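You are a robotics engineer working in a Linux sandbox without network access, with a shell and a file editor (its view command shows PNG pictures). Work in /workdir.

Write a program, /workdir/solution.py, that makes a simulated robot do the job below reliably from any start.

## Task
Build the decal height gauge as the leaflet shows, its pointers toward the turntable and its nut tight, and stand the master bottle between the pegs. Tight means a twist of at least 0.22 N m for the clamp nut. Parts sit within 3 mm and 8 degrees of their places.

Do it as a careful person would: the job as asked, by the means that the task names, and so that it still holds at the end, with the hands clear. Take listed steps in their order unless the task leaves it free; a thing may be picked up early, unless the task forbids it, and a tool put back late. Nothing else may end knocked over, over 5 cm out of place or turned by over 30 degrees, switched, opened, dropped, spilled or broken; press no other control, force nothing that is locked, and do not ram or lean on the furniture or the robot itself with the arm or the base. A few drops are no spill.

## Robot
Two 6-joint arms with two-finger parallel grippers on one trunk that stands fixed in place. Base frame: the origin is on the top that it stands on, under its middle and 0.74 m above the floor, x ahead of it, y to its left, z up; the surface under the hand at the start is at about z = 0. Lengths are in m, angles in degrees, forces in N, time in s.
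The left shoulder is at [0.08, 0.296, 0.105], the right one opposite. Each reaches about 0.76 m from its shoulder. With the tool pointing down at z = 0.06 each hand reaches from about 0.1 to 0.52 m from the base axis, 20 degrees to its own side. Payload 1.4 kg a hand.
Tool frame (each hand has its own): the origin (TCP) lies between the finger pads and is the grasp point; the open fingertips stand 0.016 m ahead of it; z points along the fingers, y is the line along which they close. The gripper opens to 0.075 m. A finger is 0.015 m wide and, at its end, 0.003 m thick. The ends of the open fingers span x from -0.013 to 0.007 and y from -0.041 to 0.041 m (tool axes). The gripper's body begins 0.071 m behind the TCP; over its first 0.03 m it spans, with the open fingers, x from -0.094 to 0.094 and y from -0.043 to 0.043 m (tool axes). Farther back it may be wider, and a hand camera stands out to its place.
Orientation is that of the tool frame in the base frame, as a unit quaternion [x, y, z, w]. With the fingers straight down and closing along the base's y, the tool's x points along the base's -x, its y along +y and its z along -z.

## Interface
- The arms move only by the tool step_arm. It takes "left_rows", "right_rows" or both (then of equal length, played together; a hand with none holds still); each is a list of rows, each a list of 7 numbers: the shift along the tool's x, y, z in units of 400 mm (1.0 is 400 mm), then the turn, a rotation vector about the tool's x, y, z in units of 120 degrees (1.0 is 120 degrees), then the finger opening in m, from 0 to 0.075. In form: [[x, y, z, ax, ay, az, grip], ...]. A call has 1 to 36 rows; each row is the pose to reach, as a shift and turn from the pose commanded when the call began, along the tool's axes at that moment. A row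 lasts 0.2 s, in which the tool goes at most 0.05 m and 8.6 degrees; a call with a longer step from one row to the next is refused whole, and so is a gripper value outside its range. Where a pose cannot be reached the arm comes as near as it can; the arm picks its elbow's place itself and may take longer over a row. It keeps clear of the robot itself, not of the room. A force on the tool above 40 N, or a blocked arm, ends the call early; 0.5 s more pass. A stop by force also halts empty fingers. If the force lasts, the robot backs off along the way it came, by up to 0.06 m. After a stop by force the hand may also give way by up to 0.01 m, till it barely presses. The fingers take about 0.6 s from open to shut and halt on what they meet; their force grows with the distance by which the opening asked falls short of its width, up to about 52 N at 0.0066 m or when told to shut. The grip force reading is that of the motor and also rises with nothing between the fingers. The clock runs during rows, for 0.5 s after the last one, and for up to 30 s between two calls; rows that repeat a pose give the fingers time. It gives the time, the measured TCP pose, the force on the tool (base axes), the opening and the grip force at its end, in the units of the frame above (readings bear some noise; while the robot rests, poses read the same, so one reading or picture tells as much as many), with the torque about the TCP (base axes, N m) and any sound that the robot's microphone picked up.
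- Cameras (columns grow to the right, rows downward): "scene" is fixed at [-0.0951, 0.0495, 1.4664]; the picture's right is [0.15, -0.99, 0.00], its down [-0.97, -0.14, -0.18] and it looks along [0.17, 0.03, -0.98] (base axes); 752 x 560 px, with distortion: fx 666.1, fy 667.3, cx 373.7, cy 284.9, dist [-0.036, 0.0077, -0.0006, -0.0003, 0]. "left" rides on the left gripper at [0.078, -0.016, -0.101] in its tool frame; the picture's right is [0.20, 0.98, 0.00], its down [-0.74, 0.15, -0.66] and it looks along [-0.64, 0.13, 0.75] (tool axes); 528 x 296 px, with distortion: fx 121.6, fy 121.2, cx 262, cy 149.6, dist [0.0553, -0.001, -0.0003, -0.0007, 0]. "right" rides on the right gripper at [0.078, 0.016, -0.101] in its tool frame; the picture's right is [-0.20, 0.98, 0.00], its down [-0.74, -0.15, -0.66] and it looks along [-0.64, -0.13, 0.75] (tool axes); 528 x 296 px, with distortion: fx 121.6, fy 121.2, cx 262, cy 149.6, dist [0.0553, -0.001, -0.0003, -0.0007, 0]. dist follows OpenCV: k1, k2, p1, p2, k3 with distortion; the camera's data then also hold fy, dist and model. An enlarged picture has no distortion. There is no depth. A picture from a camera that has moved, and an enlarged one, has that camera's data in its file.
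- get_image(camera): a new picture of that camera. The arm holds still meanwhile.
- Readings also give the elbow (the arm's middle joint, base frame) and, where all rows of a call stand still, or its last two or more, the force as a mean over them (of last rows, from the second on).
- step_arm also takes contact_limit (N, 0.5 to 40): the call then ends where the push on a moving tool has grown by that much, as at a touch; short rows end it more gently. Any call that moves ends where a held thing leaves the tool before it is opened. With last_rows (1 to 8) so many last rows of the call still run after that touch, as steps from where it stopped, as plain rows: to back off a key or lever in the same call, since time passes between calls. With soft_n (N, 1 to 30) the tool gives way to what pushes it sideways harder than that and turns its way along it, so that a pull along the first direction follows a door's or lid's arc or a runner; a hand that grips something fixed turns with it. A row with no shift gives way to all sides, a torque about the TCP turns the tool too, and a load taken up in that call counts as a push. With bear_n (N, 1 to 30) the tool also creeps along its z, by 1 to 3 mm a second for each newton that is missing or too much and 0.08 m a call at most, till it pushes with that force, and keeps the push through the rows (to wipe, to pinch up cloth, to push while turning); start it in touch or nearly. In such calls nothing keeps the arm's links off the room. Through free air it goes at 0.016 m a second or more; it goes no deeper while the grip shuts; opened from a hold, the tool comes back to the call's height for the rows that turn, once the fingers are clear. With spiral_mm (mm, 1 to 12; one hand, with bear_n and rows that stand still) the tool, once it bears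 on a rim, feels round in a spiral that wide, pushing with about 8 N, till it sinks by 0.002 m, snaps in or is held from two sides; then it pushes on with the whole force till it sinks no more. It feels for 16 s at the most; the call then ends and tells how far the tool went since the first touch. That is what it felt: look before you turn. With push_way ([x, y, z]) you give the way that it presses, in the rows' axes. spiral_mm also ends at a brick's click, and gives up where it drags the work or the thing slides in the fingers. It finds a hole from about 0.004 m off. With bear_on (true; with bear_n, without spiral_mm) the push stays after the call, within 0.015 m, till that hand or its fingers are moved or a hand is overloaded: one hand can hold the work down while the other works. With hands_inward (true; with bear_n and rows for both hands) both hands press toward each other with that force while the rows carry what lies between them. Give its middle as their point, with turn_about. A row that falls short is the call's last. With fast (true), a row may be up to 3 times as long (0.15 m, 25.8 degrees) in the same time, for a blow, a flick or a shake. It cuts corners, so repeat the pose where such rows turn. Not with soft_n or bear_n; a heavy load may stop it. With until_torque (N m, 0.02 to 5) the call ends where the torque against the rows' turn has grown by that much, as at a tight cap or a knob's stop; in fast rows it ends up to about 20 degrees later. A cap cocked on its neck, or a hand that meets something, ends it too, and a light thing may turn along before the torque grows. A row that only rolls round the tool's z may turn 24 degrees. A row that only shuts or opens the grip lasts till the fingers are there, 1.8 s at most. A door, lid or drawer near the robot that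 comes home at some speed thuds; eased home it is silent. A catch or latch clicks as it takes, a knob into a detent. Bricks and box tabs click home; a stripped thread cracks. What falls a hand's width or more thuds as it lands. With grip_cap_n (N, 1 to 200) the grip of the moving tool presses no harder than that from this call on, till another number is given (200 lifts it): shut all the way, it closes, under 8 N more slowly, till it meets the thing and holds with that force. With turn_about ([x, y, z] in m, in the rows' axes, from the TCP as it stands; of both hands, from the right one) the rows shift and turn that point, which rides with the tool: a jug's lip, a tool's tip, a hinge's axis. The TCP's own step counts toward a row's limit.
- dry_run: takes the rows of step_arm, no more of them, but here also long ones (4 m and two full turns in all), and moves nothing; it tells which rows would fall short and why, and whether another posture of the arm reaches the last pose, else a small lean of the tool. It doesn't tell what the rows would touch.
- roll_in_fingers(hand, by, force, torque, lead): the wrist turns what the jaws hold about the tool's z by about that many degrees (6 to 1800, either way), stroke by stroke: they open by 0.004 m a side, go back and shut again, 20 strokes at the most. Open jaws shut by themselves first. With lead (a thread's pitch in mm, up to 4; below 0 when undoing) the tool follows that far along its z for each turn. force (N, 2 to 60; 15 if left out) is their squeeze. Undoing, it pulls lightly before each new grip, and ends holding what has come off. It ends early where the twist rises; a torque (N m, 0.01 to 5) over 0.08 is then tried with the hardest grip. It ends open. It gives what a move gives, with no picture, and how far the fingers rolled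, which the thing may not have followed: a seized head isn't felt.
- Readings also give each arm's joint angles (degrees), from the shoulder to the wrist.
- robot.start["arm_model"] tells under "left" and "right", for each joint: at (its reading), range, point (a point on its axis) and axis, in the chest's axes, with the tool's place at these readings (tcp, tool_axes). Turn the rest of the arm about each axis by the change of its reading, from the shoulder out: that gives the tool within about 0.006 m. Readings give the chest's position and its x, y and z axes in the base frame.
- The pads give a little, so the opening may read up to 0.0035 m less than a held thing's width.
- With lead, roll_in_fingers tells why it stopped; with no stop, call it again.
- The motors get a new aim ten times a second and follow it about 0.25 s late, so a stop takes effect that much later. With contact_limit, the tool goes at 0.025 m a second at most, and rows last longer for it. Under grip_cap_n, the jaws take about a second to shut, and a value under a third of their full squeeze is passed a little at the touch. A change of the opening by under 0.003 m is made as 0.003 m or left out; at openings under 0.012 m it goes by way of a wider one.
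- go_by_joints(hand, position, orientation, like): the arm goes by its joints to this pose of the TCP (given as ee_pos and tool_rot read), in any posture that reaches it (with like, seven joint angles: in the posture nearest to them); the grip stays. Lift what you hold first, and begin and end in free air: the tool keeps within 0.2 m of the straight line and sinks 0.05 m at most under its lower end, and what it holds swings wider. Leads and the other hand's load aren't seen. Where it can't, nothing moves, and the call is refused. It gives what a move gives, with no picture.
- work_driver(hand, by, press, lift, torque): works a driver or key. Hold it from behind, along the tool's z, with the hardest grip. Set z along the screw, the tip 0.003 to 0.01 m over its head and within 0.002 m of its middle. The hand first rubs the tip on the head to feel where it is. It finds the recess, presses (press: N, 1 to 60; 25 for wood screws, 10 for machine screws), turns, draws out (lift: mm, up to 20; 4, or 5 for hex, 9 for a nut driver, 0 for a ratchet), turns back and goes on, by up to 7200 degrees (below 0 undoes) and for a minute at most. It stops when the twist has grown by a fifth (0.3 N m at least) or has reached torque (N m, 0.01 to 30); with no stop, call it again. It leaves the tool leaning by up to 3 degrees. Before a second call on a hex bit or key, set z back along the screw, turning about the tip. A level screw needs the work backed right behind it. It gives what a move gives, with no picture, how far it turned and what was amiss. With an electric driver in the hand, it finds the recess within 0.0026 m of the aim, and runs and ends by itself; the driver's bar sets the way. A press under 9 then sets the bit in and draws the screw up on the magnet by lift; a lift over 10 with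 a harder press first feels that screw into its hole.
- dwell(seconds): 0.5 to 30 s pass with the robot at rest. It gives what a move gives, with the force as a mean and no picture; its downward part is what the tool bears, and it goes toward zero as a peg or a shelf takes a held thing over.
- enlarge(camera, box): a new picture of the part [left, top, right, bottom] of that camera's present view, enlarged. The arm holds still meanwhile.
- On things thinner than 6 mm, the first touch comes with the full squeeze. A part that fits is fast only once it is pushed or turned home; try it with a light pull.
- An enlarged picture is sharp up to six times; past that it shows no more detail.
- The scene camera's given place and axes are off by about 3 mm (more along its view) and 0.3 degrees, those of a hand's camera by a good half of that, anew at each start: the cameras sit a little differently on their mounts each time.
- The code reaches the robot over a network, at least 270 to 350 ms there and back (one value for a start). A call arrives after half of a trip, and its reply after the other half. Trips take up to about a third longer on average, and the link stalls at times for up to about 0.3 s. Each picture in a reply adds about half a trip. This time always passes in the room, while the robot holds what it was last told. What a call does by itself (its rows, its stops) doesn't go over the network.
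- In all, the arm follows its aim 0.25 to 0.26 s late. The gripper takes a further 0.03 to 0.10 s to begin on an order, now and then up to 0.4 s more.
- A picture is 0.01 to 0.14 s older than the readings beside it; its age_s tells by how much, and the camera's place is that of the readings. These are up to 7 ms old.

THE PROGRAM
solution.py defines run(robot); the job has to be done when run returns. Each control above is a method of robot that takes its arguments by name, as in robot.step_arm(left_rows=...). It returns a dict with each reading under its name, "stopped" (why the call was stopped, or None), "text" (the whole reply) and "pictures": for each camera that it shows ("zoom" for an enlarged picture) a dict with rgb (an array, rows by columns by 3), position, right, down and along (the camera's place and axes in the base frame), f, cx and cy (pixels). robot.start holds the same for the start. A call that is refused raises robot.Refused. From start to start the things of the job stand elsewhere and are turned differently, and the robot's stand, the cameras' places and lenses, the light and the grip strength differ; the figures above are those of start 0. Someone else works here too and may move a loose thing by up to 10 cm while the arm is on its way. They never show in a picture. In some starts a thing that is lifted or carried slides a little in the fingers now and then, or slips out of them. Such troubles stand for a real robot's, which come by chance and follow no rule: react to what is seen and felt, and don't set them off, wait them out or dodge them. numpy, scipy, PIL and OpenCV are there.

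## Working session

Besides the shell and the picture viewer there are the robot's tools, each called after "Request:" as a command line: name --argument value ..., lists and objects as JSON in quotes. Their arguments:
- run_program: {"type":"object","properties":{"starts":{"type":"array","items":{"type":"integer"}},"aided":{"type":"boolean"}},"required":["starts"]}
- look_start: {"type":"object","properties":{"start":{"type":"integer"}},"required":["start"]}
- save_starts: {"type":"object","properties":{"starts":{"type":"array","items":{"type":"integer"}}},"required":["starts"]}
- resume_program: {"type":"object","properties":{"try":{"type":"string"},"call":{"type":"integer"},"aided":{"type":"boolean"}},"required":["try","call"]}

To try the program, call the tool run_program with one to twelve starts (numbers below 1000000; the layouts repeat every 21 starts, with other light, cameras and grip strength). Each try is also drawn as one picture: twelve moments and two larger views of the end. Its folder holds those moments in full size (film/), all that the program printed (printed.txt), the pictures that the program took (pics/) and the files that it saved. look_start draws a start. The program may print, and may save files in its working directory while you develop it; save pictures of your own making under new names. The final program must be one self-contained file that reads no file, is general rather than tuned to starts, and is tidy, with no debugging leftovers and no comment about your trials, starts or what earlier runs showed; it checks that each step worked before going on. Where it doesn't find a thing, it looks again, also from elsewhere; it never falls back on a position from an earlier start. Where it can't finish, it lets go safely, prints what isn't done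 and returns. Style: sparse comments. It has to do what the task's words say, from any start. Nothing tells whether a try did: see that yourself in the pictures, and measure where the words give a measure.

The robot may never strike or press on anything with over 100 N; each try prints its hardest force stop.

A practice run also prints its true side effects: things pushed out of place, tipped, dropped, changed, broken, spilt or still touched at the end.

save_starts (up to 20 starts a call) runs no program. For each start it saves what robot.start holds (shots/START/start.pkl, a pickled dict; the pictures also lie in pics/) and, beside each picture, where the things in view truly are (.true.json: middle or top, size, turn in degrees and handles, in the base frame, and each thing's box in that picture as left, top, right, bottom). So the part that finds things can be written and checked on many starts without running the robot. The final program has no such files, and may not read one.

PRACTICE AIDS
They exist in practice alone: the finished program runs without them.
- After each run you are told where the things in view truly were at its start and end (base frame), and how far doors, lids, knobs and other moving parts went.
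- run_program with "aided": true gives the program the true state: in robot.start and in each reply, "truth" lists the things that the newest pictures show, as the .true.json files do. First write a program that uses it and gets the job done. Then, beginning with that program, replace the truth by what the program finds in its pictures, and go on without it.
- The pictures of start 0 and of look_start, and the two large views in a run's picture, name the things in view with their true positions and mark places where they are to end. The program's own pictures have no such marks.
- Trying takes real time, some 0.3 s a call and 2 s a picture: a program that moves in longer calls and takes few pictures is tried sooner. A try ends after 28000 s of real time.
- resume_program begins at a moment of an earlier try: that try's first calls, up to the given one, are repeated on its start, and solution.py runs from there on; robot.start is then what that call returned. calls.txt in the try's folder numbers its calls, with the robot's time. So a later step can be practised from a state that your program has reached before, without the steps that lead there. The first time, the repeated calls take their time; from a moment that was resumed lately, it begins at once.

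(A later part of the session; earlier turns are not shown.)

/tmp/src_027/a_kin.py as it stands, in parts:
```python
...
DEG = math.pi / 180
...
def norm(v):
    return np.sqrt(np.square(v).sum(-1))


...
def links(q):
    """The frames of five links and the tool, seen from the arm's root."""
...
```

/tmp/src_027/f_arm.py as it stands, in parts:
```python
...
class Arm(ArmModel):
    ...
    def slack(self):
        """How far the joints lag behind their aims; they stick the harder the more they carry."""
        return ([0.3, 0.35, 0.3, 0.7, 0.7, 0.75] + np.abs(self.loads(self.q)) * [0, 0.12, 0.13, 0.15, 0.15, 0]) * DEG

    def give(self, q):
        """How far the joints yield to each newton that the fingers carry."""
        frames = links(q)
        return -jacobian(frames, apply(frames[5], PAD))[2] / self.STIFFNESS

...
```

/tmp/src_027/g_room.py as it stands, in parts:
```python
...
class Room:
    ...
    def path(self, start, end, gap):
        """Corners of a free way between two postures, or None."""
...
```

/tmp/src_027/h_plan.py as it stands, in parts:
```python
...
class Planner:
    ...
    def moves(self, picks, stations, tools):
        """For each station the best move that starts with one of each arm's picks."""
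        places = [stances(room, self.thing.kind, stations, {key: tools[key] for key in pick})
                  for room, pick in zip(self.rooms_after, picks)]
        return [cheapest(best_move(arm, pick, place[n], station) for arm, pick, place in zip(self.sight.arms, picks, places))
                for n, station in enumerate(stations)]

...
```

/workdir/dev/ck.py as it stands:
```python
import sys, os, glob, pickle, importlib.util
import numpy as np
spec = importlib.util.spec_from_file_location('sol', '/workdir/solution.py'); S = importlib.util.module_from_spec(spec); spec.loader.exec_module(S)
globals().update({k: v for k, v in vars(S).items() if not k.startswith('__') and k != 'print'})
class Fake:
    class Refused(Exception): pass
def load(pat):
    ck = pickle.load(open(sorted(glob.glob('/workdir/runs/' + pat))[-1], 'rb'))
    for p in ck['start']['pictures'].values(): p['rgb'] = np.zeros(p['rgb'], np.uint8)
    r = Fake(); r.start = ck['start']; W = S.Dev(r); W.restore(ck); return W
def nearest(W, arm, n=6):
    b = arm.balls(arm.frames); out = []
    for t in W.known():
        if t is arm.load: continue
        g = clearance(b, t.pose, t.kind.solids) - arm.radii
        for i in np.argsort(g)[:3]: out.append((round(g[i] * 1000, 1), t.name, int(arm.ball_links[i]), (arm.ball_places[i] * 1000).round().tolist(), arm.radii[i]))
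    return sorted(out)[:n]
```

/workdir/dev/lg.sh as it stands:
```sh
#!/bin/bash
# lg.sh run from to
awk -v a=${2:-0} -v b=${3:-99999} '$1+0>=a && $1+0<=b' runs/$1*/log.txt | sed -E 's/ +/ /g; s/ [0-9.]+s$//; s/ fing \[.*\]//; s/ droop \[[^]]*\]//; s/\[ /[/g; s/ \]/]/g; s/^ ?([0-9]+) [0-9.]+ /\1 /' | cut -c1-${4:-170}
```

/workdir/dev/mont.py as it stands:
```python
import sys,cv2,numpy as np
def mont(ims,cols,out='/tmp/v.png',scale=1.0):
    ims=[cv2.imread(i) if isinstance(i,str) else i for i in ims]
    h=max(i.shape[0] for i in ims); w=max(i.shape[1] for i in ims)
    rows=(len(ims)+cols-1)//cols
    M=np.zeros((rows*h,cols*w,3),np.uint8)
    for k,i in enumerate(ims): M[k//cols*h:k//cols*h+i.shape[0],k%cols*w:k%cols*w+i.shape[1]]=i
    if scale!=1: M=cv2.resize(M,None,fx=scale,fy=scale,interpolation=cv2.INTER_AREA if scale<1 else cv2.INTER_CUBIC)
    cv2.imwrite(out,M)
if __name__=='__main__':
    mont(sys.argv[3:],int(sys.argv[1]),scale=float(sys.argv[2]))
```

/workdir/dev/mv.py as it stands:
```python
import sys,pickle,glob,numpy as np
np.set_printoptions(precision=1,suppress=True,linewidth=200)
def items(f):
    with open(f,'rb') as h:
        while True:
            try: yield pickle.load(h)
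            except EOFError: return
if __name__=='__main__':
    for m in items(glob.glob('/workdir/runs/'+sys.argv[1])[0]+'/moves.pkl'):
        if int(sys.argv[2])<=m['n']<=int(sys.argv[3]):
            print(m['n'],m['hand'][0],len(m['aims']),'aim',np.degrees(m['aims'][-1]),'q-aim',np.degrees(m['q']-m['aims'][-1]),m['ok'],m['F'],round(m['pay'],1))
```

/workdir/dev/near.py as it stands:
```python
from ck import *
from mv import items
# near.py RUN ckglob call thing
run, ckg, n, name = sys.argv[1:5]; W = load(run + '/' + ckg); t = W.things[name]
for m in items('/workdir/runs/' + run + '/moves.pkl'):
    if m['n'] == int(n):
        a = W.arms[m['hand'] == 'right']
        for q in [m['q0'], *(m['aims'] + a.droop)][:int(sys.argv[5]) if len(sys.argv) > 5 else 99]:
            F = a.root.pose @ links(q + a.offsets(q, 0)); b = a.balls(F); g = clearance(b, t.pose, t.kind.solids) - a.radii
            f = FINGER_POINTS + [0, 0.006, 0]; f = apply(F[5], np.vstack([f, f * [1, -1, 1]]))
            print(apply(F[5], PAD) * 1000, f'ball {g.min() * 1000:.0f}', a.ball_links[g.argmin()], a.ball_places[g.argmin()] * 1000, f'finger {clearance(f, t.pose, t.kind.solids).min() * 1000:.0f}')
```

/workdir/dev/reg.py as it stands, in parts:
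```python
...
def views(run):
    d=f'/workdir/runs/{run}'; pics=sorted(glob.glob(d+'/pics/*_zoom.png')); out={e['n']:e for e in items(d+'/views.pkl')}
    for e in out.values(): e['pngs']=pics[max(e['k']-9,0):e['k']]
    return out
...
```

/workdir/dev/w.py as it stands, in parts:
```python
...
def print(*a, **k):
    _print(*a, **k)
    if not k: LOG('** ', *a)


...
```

```bash
cd /workdir; dev/lg.sh 027_start8 368 400 220 | grep -v "see scene"; dev/lg.sh 027_start3 100 175 200 | grep -v "see scene" | grep -i "peg 4\|pick\|\*\*\|==" | cut -c1-200 | head -30
```

```text
369 planned in
369 pick peg 2 left grip 0 tilt 12 slant 0 cost 3.0 short 0 
370 travel left [46. 27.2 -3.2 75.4 -1. -0.6]
371 see left z2.1 peg 2 0.88/1.0 e=[-1.7 4.8 0.1]t0
372 see left z5.9 peg 2 0.85/1.0 e=[-1.7 4.8 0.1]t0
373 glide err [-0.3 0.6 -1.] 0.3 pay 0.0 F [-0.8, 0.3, 0.3]
374 see left z6.0 peg 2 0.86/1.0 e=[-1.7 4.8 0.1]t0
375 glide err [-0.4 0.1 -0.7] 0.1 pay 0.0 F [-0.9, -0.9, -0.5]
376 held gap 12.5 off [-0.1 0. -0.7] [-0. 0. 0.]
377 glide err [-0.2 0.6 -0.2] 0.2 pay 0.2 F [0.5, 0.2, -0.4]
378 travel left [-17.8 -16.5 39.5 75.4 -4.5 -18.2]
379 see left z1.9 plate 0.82/0.7; cross 0.64/0.5 e=[-0.7 3.8 0.]y0.2t0; peg 2 0.83/0.8 e=[-1. 4.5 0.4]t1
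380 glide err [-0.1 -0.3 -0.2] 0.2 pay 0.2 F [1.6, -0.3, -0.3]
381 see left z6.0 plate 0.72/0.0; cross 0.59/0.4 e=[-0.7 3.8 -0.]y0.1t0; peg 2 0.68/0.8 e=[-1.6 4.2 1.4]t0
382 sink to 5.0: from [0.4 -0.6 15.3] [-0. 0.1 -0.1] got [-0.6 -0.5 4.8] [-0.1 -0.1 0.] True F [-0.5, 0.1, -0.6]
383 sink to -1.5: from [-0.6 -0.5 4.8] [-0.1 -0.1 0.] got [-1.2 -0.8 -0.3] [-0.1 0. 0.1] True F [-2.2, 1.3, 1.3]
384 see left z3.1 plate 0.86/0.2; cross 0.57/0.5 e=[-0.8 4.8 1.9]y0.3t3
386 see left z5.1 plate 0.95/0.0; peg 2 0.79/1.0 e=[0. 4.1 1.6]t3
388 see left z5.9 plate 0.94/0.0; peg 2 0.89/1.0 e=[-1.4 4. 3.1]t0
388 ** the peg 2 is not on its seat
391 planned in
392 travel left [-0.8 -22.3 12.2 31.5 -1.4 -1.2]
392 pick peg 2 right grip 0 tilt 35 slant 0 cost 1.2 short 0 
393 travel right [77.9 40.3 -29.7 46.2 4.5 -5.]
394 see right z1.9 plate 0.82/0.4; peg 2 0.90/0.8 e=[-0.5 4.2 0.4]t0
395 see right z5.4 plate 0.75/0.1; peg 2 0.90/0.8 e=[-0.6 4.2 0.3]t0
396 glide err [0.2 0.2 1.1] 0.1 pay 0.0 F [-0.7, -0.3, -0.5]
397 see right z6.0 plate 0.74/0.1; peg 2 0.83/0.7 e=[-0.6 4.2 0.1]t0
398 glide err [0.3 0.5 -1.2] 0.1 pay 0.0 F [0.2, -1.1, -0.6]
399 held gap 12.5 off [-0.3 -0. -1.] [0. -0. -0.]
400 glide err [0.5 1.7 2.6] 0.5 pay 0.1 F [-0.9, -4.3, -3.2]
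113 == peg 1
116 pick peg 1 left grip 0 tilt 35 slant 0 cost 0.7 short 0 
139 == peg 2
142 pick peg 2 left grip 0 tilt 35 slant 0 cost 0.5 short 0 
161 == peg 3
164 pick peg 3 left grip 0 tilt 47 slant 0 cost 1.4 short 0 
```

```bash
cd /workdir/dev; cat > tr.py <<'E'
import sys,glob,numpy as np
from mv import items
run,name=sys.argv[1:3]; last=None
for e in items(glob.glob('/workdir/runs/'+run)[0]+'/views.pkl'):
    ts=[(np.round(np.array(t['centre'])*1000).astype(int).tolist(),round(t['tilt'])) for t in e['truth'] or () if name in t['name']]
    if ts and ts!=last and int(sys.argv[3])<=e['n']<=int(sys.argv[4]): print(e['n'],e['cam'],ts)
    last=ts or last
E
python tr.py 027_start3 peg 100 200 | cut -c1-200; cd ..; dev/lg.sh 027_start3 161 190 200
```

```text
128 left [([695, 369, 17], 0), ([663, 338, 17], 0), ([401, 242, 76], 1), ([599, 274, 17], 0)]
130 left [([695, 369, 17], 0), ([663, 338, 17], 0), ([398, 239, 52], 1), ([599, 274, 17], 0)]
132 left [([695, 369, 17], 0), ([663, 338, 17], 0), ([400, 236, 53], 1), ([599, 274, 17], 0)]
135 left [([695, 369, 17], 0), ([663, 338, 17], 0), ([400, 236, 39], 1), ([599, 274, 17], 0)]
137 left [([695, 369, 17], 0), ([663, 338, 17], 0), ([400, 236, 39], 0), ([599, 274, 17], 0)]
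152 left [([695, 369, 17], 0), ([663, 338, 17], 0), ([400, 236, 39], 0), ([359, 196, 71], 1)]
154 left [([695, 369, 17], 0), ([663, 338, 17], 0), ([400, 236, 39], 0), ([358, 194, 55], 0)]
157 left [([695, 369, 17], 0), ([663, 338, 17], 0), ([401, 236, 39], 0), ([358, 193, 39], 0)]
176 left [([403, 154, 69], 1), ([660, 323, 21], 90), ([401, 236, 39], 0), ([358, 193, 39], 0)]
178 left [([402, 152, 56], 0), ([660, 323, 21], 90), ([401, 236, 39], 0), ([358, 193, 39], 0)]
180 left [([402, 152, 55], 0), ([660, 323, 21], 90), ([401, 236, 39], 0), ([358, 193, 39], 0)]
183 left [([402, 152, 39], 0), ([660, 323, 21], 90), ([399, 237, 39], 0), ([358, 193, 39], 0)]
161 see left z5.1 plate 0.53/0.1; peg 2 0.90/0.8 e=[-1.5 -1.1 0.7]t0
161 == peg 3
162 see scene z2.4 plate 0.82/0.2
163 see scene z2.3 plate 0.81/0.4
164 see scene z2.3 plate 0.86/0.4
164 planned in
164 pick peg 3 left grip 0 tilt 47 slant 0 cost 1.4 short 0 
165 travel left [7. 49.7 -34.2 23.5 -3.8 3.]
166 see left z1.6 peg 3 0.77/0.7 e=[0.5 -1.9 0.]t0
167 see left z4.6 peg 3 0.77/0.7 e=[0.5 -2. 0.]t0
168 glide err [-0.9 -1.9 -2.6] 0.4 pay 0.0 F [1.4, 0.3, -0.3]
169 see left z6.0 peg 3 0.80/0.7 e=[0.5 -1.9 0.1]t0
170 glide err [0.2 -1.5 3.9] 0.4 pay 0.0 F [-1.4, -0.5, -0.3]
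171 glide err [0.3 -2. 0.1] 0.1 pay 0.0 F [-3.5, -0.4, -0.9]
172 glide err [-1.7 -0.4 -1.2] 0.2 pay 0.0 F [3.8, -0.8, 0.1]
173 held gap 12.2 off [-2.4 0. 0.7] [0. -0.2 0.]
174 glide err [0.9 0.3 -0.4] 0.2 pay 0.2 F [2.0, 0.6, 0.2]
175 travel left [-22.2 -9.3 41.2 9.9 -4.4 3.]
176 see left z1.5 plate 0.72/0.2; cross 0.69/0.9 e=[-1.4 -1.8 -0.]y-0.0t0; peg 3 0.71/0.8 e=[-0.5 -1.8 -0.2]t1
177 glide err [1.5 1.1 1.9] 0.2 pay 0.2 F [0.6, 0.9, -0.5]
178 see left z5.8 plate 0.93/0.0; cross 0.65/0.3 e=[-1.4 -1.8 -0.]y-0.0t0; peg 3 0.67/0.6 e=[-1.1 -2.4 -0.1]t0
179 glide err [-0.1 0.9 0.1] 0.1 pay 0.2 F [0.5, 0.8, -1.1]
180 see left z5.8 plate 0.96/0.0; cross 0.66/0.3 e=[-1.4 -1.8 -0.]y-0.0t0; peg 3 0.72/0.8 e=[-1.6 -2.1 -0.2]t0
181 sink to 5.0: from [0.3 0.9 16.] [0. -0.6 0.1] got [-0.8 0.9 5.4] [-0. -0. 0.] True F [-1.0, 1.8, -1.1]
182 sink to -1.5: from [-0.8 0.9 5.4] [-0. -0. 0.] got [0.9 0.4 0.6] [0.1 -0.4 -0.] True F [-0.4, 0.6, -0.9]
183 see left z2.1 plate 0.82/0.1; cross 0.59/0.8 e=[-0.3 -2.5 -0.1]y-0.3t0; peg 4 0.30/0.7
185 see left z4.8 plate 0.97/0.0; peg 3 0.85/0.7 e=[-0.9 -2.2 0.]t0
187 see left z4.9 plate 0.90/0.0; peg 3 0.76/0.7 e=[-1. -2.2 0.1]t0
187 == peg 4
188 see scene z2.5 plate 0.80/0.3; peg 4 0.07/0.9
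189 see scene z2.3 plate 0.77/0.4
190 see scene z2.3 plate 0.84/0.4
```

```bash
cd /workdir/dev; for n in 165 168 170 174 175; do echo $n; python near.py 027_start3 'ck_0161*' $n 'peg 4' | awk 'NR<4 || NR%3==0' | tail -8; done; python mont.py 2 1 ../runs/027_start3/ov/0166.jpg ../runs/027_start3/ov/0169.jpg
```

```text
165
[356.2 191.8  73.1] ball 316 5 [-86.  34. -71.] finger 322
[368.4 192.2  77. ] ball 308 5 [-86.  34. -71.] finger 313
[396.  193.5  85.4] ball 292 5 [-86.  34. -71.] finger 290
[512.4 219.8 102.8] ball 222 5 [-52.  34. -71.] finger 185
[616.9 278.9  92.8] ball 137 5 [ -1.  34. -71.] finger 79
[688.5 355.8  63.5] ball 77 5 [ -1. -17. -71.] finger 30
168
[696.4 365.6  68. ] ball 78 5 [ -1. -34. -71.] finger 42
[693.9 369.8  32. ] ball 46 5 [ -1. -34. -71.] finger 19
[695.8 367.1  45.6] ball 56 5 [ -1. -34. -71.] finger 26
[695.9 366.9  47.6] ball 58 5 [ -1. -34. -71.] finger 27
[693.  370.7  16.1] ball 32 5 [ -1. -34. -71.] finger 10
[693.3 370.4  18.8] ball 34 5 [ -1. -34. -71.] finger 11
[695.3 367.9  39.2] ball 51 5 [ -1. -34. -71.] finger 22
[694.5 369.   30.4] ball 43 5 [ -1. -34. -71.] finger 16
170
[693.8 367.3  28. ] ball 42 5 [ -1. -34. -71.] finger 14
[697.1 368.1  45.2] ball 55 5 [ -1. -34. -71.] finger 27
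[693.6 372.2  10.4] ball 27 5 [ -1. -34. -71.] finger 10
[697.1 368.1  45. ] ball 55 5 [ -1. -34. -71.] finger 27
[696.8 368.6  40.9] ball 51 5 [ -1. -34. -71.] finger 24
[695.1 370.8  22.6] ball 36 5 [ -1. -34. -71.] finger 13
174
[694.  369.   27.9] ball 41 5 [ -1. -34. -71.] finger 14
[693.8 372.   21.8] ball 37 5 [ -1. -34. -71.] finger 14
[693.7 371.9  29.7] ball 44 5 [ -1. -34. -71.] finger 18
[693.2 372.2  41.6] ball 56 5 [ -1. -34. -71.] finger 26
[695.4 367.8  77.5] ball 87 5 [ -1. -34. -71.] finger 49
[695.3 368.1  74.7] ball 84 5 [ -1. -34. -71.] finger 47
[693.9 371.2  50.1] ball 63 5 [ -1. -34. -71.] finger 31
[694.1 370.9  52.9] ball 65 5 [ -1. -34. -71.] finger 32
175
[694.9 368.8  57.9] ball 70 5 [ -1. -34. -71.] finger 35
[689.8 358.   65.1] ball 78 5 [ -1. -17. -71.] finger 33
[677.7 334.7  74.3] ball 90 5 [ -1.   0. -71.] finger 34
[606.3 247.2 101. ] ball 151 5 [ -1.  34. -71.] finger 108
[509.2 184.2 104.8] ball 235 5 [ -1.  34. -71.] finger 211
[412.2 153.3  85.8] ball 306 5 [-52.  34. -71.] finger 297
```

View /tmp/v.png

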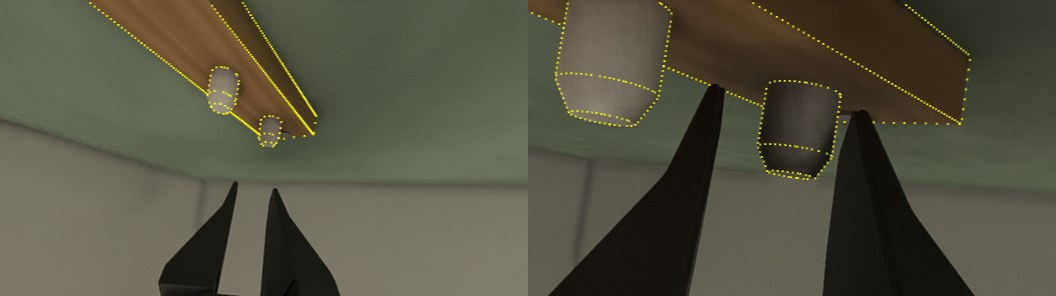

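```bash
cd /workdir/dev; cat > lag.py <<'E'
from ck import *
from mv import items
for d in sorted(glob.glob('/workdir/runs/'+sys.argv[1])):
    run=os.path.basename(d)
    if not os.path.exists(d+'/moves.pkl'): continue
    W=load(run+'/ck_*'); ns={int(l.split()[0]) for l in open(d+'/log.txt') if ' travel ' in l}; R={'left':[], 'right':[]}; E=[]
    for m in items(d+'/moves.pkl'):
        if m['n'] in ns and m['ok'] and len(m['aims'])>8 and m['pay']<0.6:
            a=W.arms[m['hand']=='right']; a.q=m['q']; a.payload=m['pay']; v=m['aims'][-1]-m['aims'][-6]
            sl=a.slack(a.q) if callable(a.slack) else a.slack; rest=m['aims'][-1]+a.droop+m['pay']*a.give(a.q)
            R[m['hand']].append(np.where(np.abs(v)>2.5*DEG,(rest-m['q'])*np.sign(v)/sl,np.nan)); E.append(norm((links(rest)[5]-links(m['q'])[5])[:3,3])*1000)
    np.set_printoptions(precision=2)
    for h,r in R.items():
        if len(r)>8: print(run,h,len(r),np.nanmedian(r,0),np.nanstd(r,0))
    if E: print('   end err mm',np.percentile(E,[50,90,100]))
E
python lag.py '027_*' 2>/dev/null
```

```text
027_start10 left 39 [1.05 0.96 0.91 1.35 1.12 0.91] [0.75 0.33 0.65 0.54 0.48 0.38]
027_start10 right 15 [1.2  0.72 1.23 1.4  0.84 1.05] [1.06 0.63 0.24 0.49 0.38 0.66]
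   end err mm [ 7.06 15.17 20.5 ]
   end err mm [5.15 7.77 8.3 ]
027_start2 left 36 [0.87 1.03 1.15 1.41 1.33 1.16] [0.73 0.32 0.49 0.5  0.3  0.38]
027_start2 right 18 [1.44 0.87 0.93 1.33 1.16 1.31] [1.32 0.37 0.43 0.5  0.36 0.42]
   end err mm [ 7.76 13.71 19.59]
027_start3 left 94 [1.24 0.95 0.97 1.39 1.27 1.46] [0.7  0.3  0.74 0.56 0.33 0.41]
027_start3 right 76 [1.14 0.88 0.99 1.09 1.48 1.33] [0.91 0.44 0.48 0.47 0.36 0.42]
   end err mm [ 6.47 10.59 16.61]
027_start5 left 29 [1.17 1.07 0.92 1.35 1.12 1.18] [0.68 0.29 0.43 0.48 0.67 0.31]
027_start5 right 30 [1.11 1.13 0.95 1.46 1.2  0.83] [2.23 0.27 0.5  1.07 0.26 0.37]
   end err mm [ 9.01 13.37 46.12]
027_start6 left 46 [1.02 0.88 0.94 1.62 1.37 1.07] [0.75 0.25 0.43 0.82 0.2  0.47]
027_start6 right 17 [1.49 0.51 1.27 1.6  1.42 1.12] [1.2  0.51 0.74 0.57 0.5  0.46]
   end err mm [ 5.87 13.36 20.39]
027_start8 left 39 [1.23 1.1  1.03 1.13 1.32 1.05] [0.62 0.31 0.35 0.75 0.19 0.28]
027_start8 right 29 [0.83 0.89 1.11 1.78 1.15 1.28] [0.38 0.24 0.53 0.52 0.36 0.35]
   end err mm [ 7.02 12.82 15.74]
```

```bash
cd /workdir/dev; cat > blk.py <<'E'
from ck import *
from mv import items
import re
out=[]
for d in sorted(glob.glob('/workdir/runs/027_*')):
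    run=os.path.basename(d); W=load(run+'/ck_*'); L={}; prev={'l':None}
    for l in open(d+'/log.txt'):
        m=re.match(r'\s*(\d+).*glide err \[(.*?)\] ([\d.]+) pay ([-\d.]+) droop \[(.*?)\]',l)
        if m: L[int(m[1])]=(np.array(m[2].split(),float),np.array(m[5].split(),float)*DEG)
    if not os.path.exists(d+'/moves.pkl'): continue
    for m in items(d+'/moves.pkl'):
        if m['n'] in L and not m['held'] and m['ok']:
            a=W.arms[m['hand']=='right']; a.q=m['q']; a.payload=0; r=np.abs(m['q']-m['aims'][-1]-L[m['n']][1])/a.slack
            out.append((r.max(),run,m['n'],r.argmax(),norm(L[m['n']][0])))
out.sort(); print(len(out),np.percentile([o[0] for o in out],[50,80,90,95]).round(2).tolist(), np.percentile([o[4] for o in out],[50,80,90,95]))
for o in out[-24:]: print(f'{o[0]:.2f}',*o[1:4],f'{o[4]:.1f}')
E
python blk.py
```

```text
384 [0.32, 0.53, 0.67, 1.01] [1.7 3.  4.9 7.4]
0.90 027_start5 725 0 1.2
0.92 027_start10 414 0 1.1
0.93 027_start6 141 2 2.7
0.99 027_start8 209 4 11.2
1.01 027_start8 230 4 1.1
1.07 027_start8 206 3 7.8
1.08 027_start6 459 3 6.8
1.24 027_start6 142 2 14.9
1.33 027_start8 208 4 11.5
1.34 027_start2 168 3 6.6
1.34 027_start6 154 2 4.2
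1.41 027_start8 210 4 11.0
1.46 027_start6 444 3 16.3
1.50 027_start5 390 3 7.5
1.55 027_start5 389 3 7.2
1.86 027_start2 167 3 5.3
1.94 027_start8 253 4 9.8
2.19 027_start6 446 4 22.0
2.38 027_start8 256 4 13.7
2.45 027_start6 447 3 22.5
2.62 027_start8 257 4 13.3
2.72 027_start8 255 4 13.7
3.19 027_start6 448 3 22.4
9.89 027_start5 638 0 43.3
```

```bash
cd /workdir; dev/lg.sh 027_start6 136 146 170; dev/lg.sh 027_start2 163 171 170; dev/lg.sh 027_start5 385 394 170; dev/lg.sh 027_start6 150 156 170; python dev/mv.py 027_start6 139 144
```

```text
136 see left z1.6 cross 0.87/1.0 e=[7.2 8. -0.1]y0.5t0
137 see left z2.5 cross 0.74/1.0 e=[7.2 7.9 -0.1]y0.5t0
138 glide err [2.6 -0.6 5.7] 0.8 pay 0.0 F [-1.2, 0.1, 0.9]
139 see left z3.2 cross 0.73/0.9 e=[7.2 7.9 -0.1]y0.5t0
140 glide err [-0.4 -0.3 -1.8] 0.1 pay 0.0 F [6.2, -0.4, 0.3]
141 glide err [-1.6 0.5 -2.1] 0.2 pay 0.0 F [8.5, 0.6, 3.2]
142 glide err [4.5 0.9 14.2] 1.7 pay 0.0 F [-2.9, -1.1, -0.1]
144 ** the fingers did not close on the cross
146 see scene z3.0 plate 0.96/0.1
163 glide err [4.4 1.1 12.7] 1.3 pay 0.0 F [0.8, -0.2, 0.0]
164 see left z4.4 cross 0.60/0.8 e=[-1.4 0.5 -0.1]y0.3t0
165 glide err [-1.5 -1. 3.5] 0.2 pay 0.0 F [-2.9, 0.0, 0.9]
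166 see left z4.4 cross 0.55/0.8 e=[-0.5 0.4 -0.1]y0.3t0
167 glide err [3.3 0. 4.1] 1.3 pay 0.0 F [-1.1, 0.1, -0.1]
168 glide err [3.2 -1.7 5.5] 1.2 pay 0.0 F [1.1, -0.9, 0.1]
170 see scene z3.1 plate 0.82/0.2
171 see left z1.3
385 glide err [-0.3 0.1 -2.2] 0.1 pay 0.0 F [-1.2, 0.2, -0.2]
386 see left z3.6 green pointer 0.42/0.8 e=[2.8 -3.3 -0.]y0.4t0
387 glide err [-0.2 -0.1 -0.8] 0.1 pay 0.0 F [0.8, 0.4, -1.1]
388 see left z3.6 green pointer 0.37/0.9 e=[2.8 -3.3 -0.]y0.4t0
389 glide err [2.6 -1.1 6.6] 1.2 pay 0.0 F [-2.3, 0.5, 0.0]
390 glide err [3.5 1.3 6.5] 1.3 pay 0.0 F [-0.8, 0.4, -0.3]
392 see scene z3.2 plate 0.73/0.4
392 found green pointer [642. 48.1 -0.] up 1.0
393 see scene z2.8 plate 0.79/0.5
394 see scene z2.7 plate 0.86/0.5
394 planned in
394 pick green pointer left grip 3 tilt 47 slant 0 cost 12.4 short 0 relay
150 see left z1.7 cross 0.88/1.0 e=[7.3 8. -0.4]y0.4t0
151 see left z2.7 cross 0.78/1.0 e=[7.4 7.8 -0.4]y0.4t0
152 glide err [-0.6 -1.1 -2.5] 0.4 pay 0.0 F [-1.5, 0.0, -0.4]
153 see left z3.3 cross 0.77/0.9 e=[7.3 7.8 -0.2]y0.4t0
154 glide err [-0.1 1.4 4.] 0.5 pay 0.0 F [0.5, 0.4, 0.2]
155 glide err [2.3 1.2 3.7] 0.6 pay 0.0 F [3.6, 0.3, 0.9]
156 glide err [-0.5 0.9 -2.1] 0.3 pay 0.0 F [4.6, 0.8, 0.4]
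140 l 14 aim [ -1.2  65.7 -53.3  36.2 -20.7  19.6] q-aim [-0.   0.2  0.5 -0.3  0.  -0. ] True [6.2, -0.4, 0.3] 0.0
141 l 16 aim [ -1.2  65.7 -53.3  36.2 -20.7  19.6] q-aim [ 0.  -0.1  1.1 -0.5 -0.1  0. ] True [8.5, 0.6, 3.2] 0.0
142 l 12 aim [ -1.2  65.8 -53.6  36.4 -20.6  19.6] q-aim [ 0.  -0.3 -1.   0.1  0.   0. ] True [-2.9, -1.1, -0.1] 0.0
143 l 2 aim [ -1.2  65.8 -53.6  36.4 -20.6  19.6] q-aim [-0.  -0.2 -1.2  0.2  0.1  0. ] True [-3.5, -0.4, 0.3] 0.0
144 l 2 aim [ -1.2  65.8 -53.6  36.4 -20.6  19.6] q-aim [-0.  -0.2 -1.3  0.3  0.   0. ] True [-4.2, -0.8, 0.3] 0.0
```

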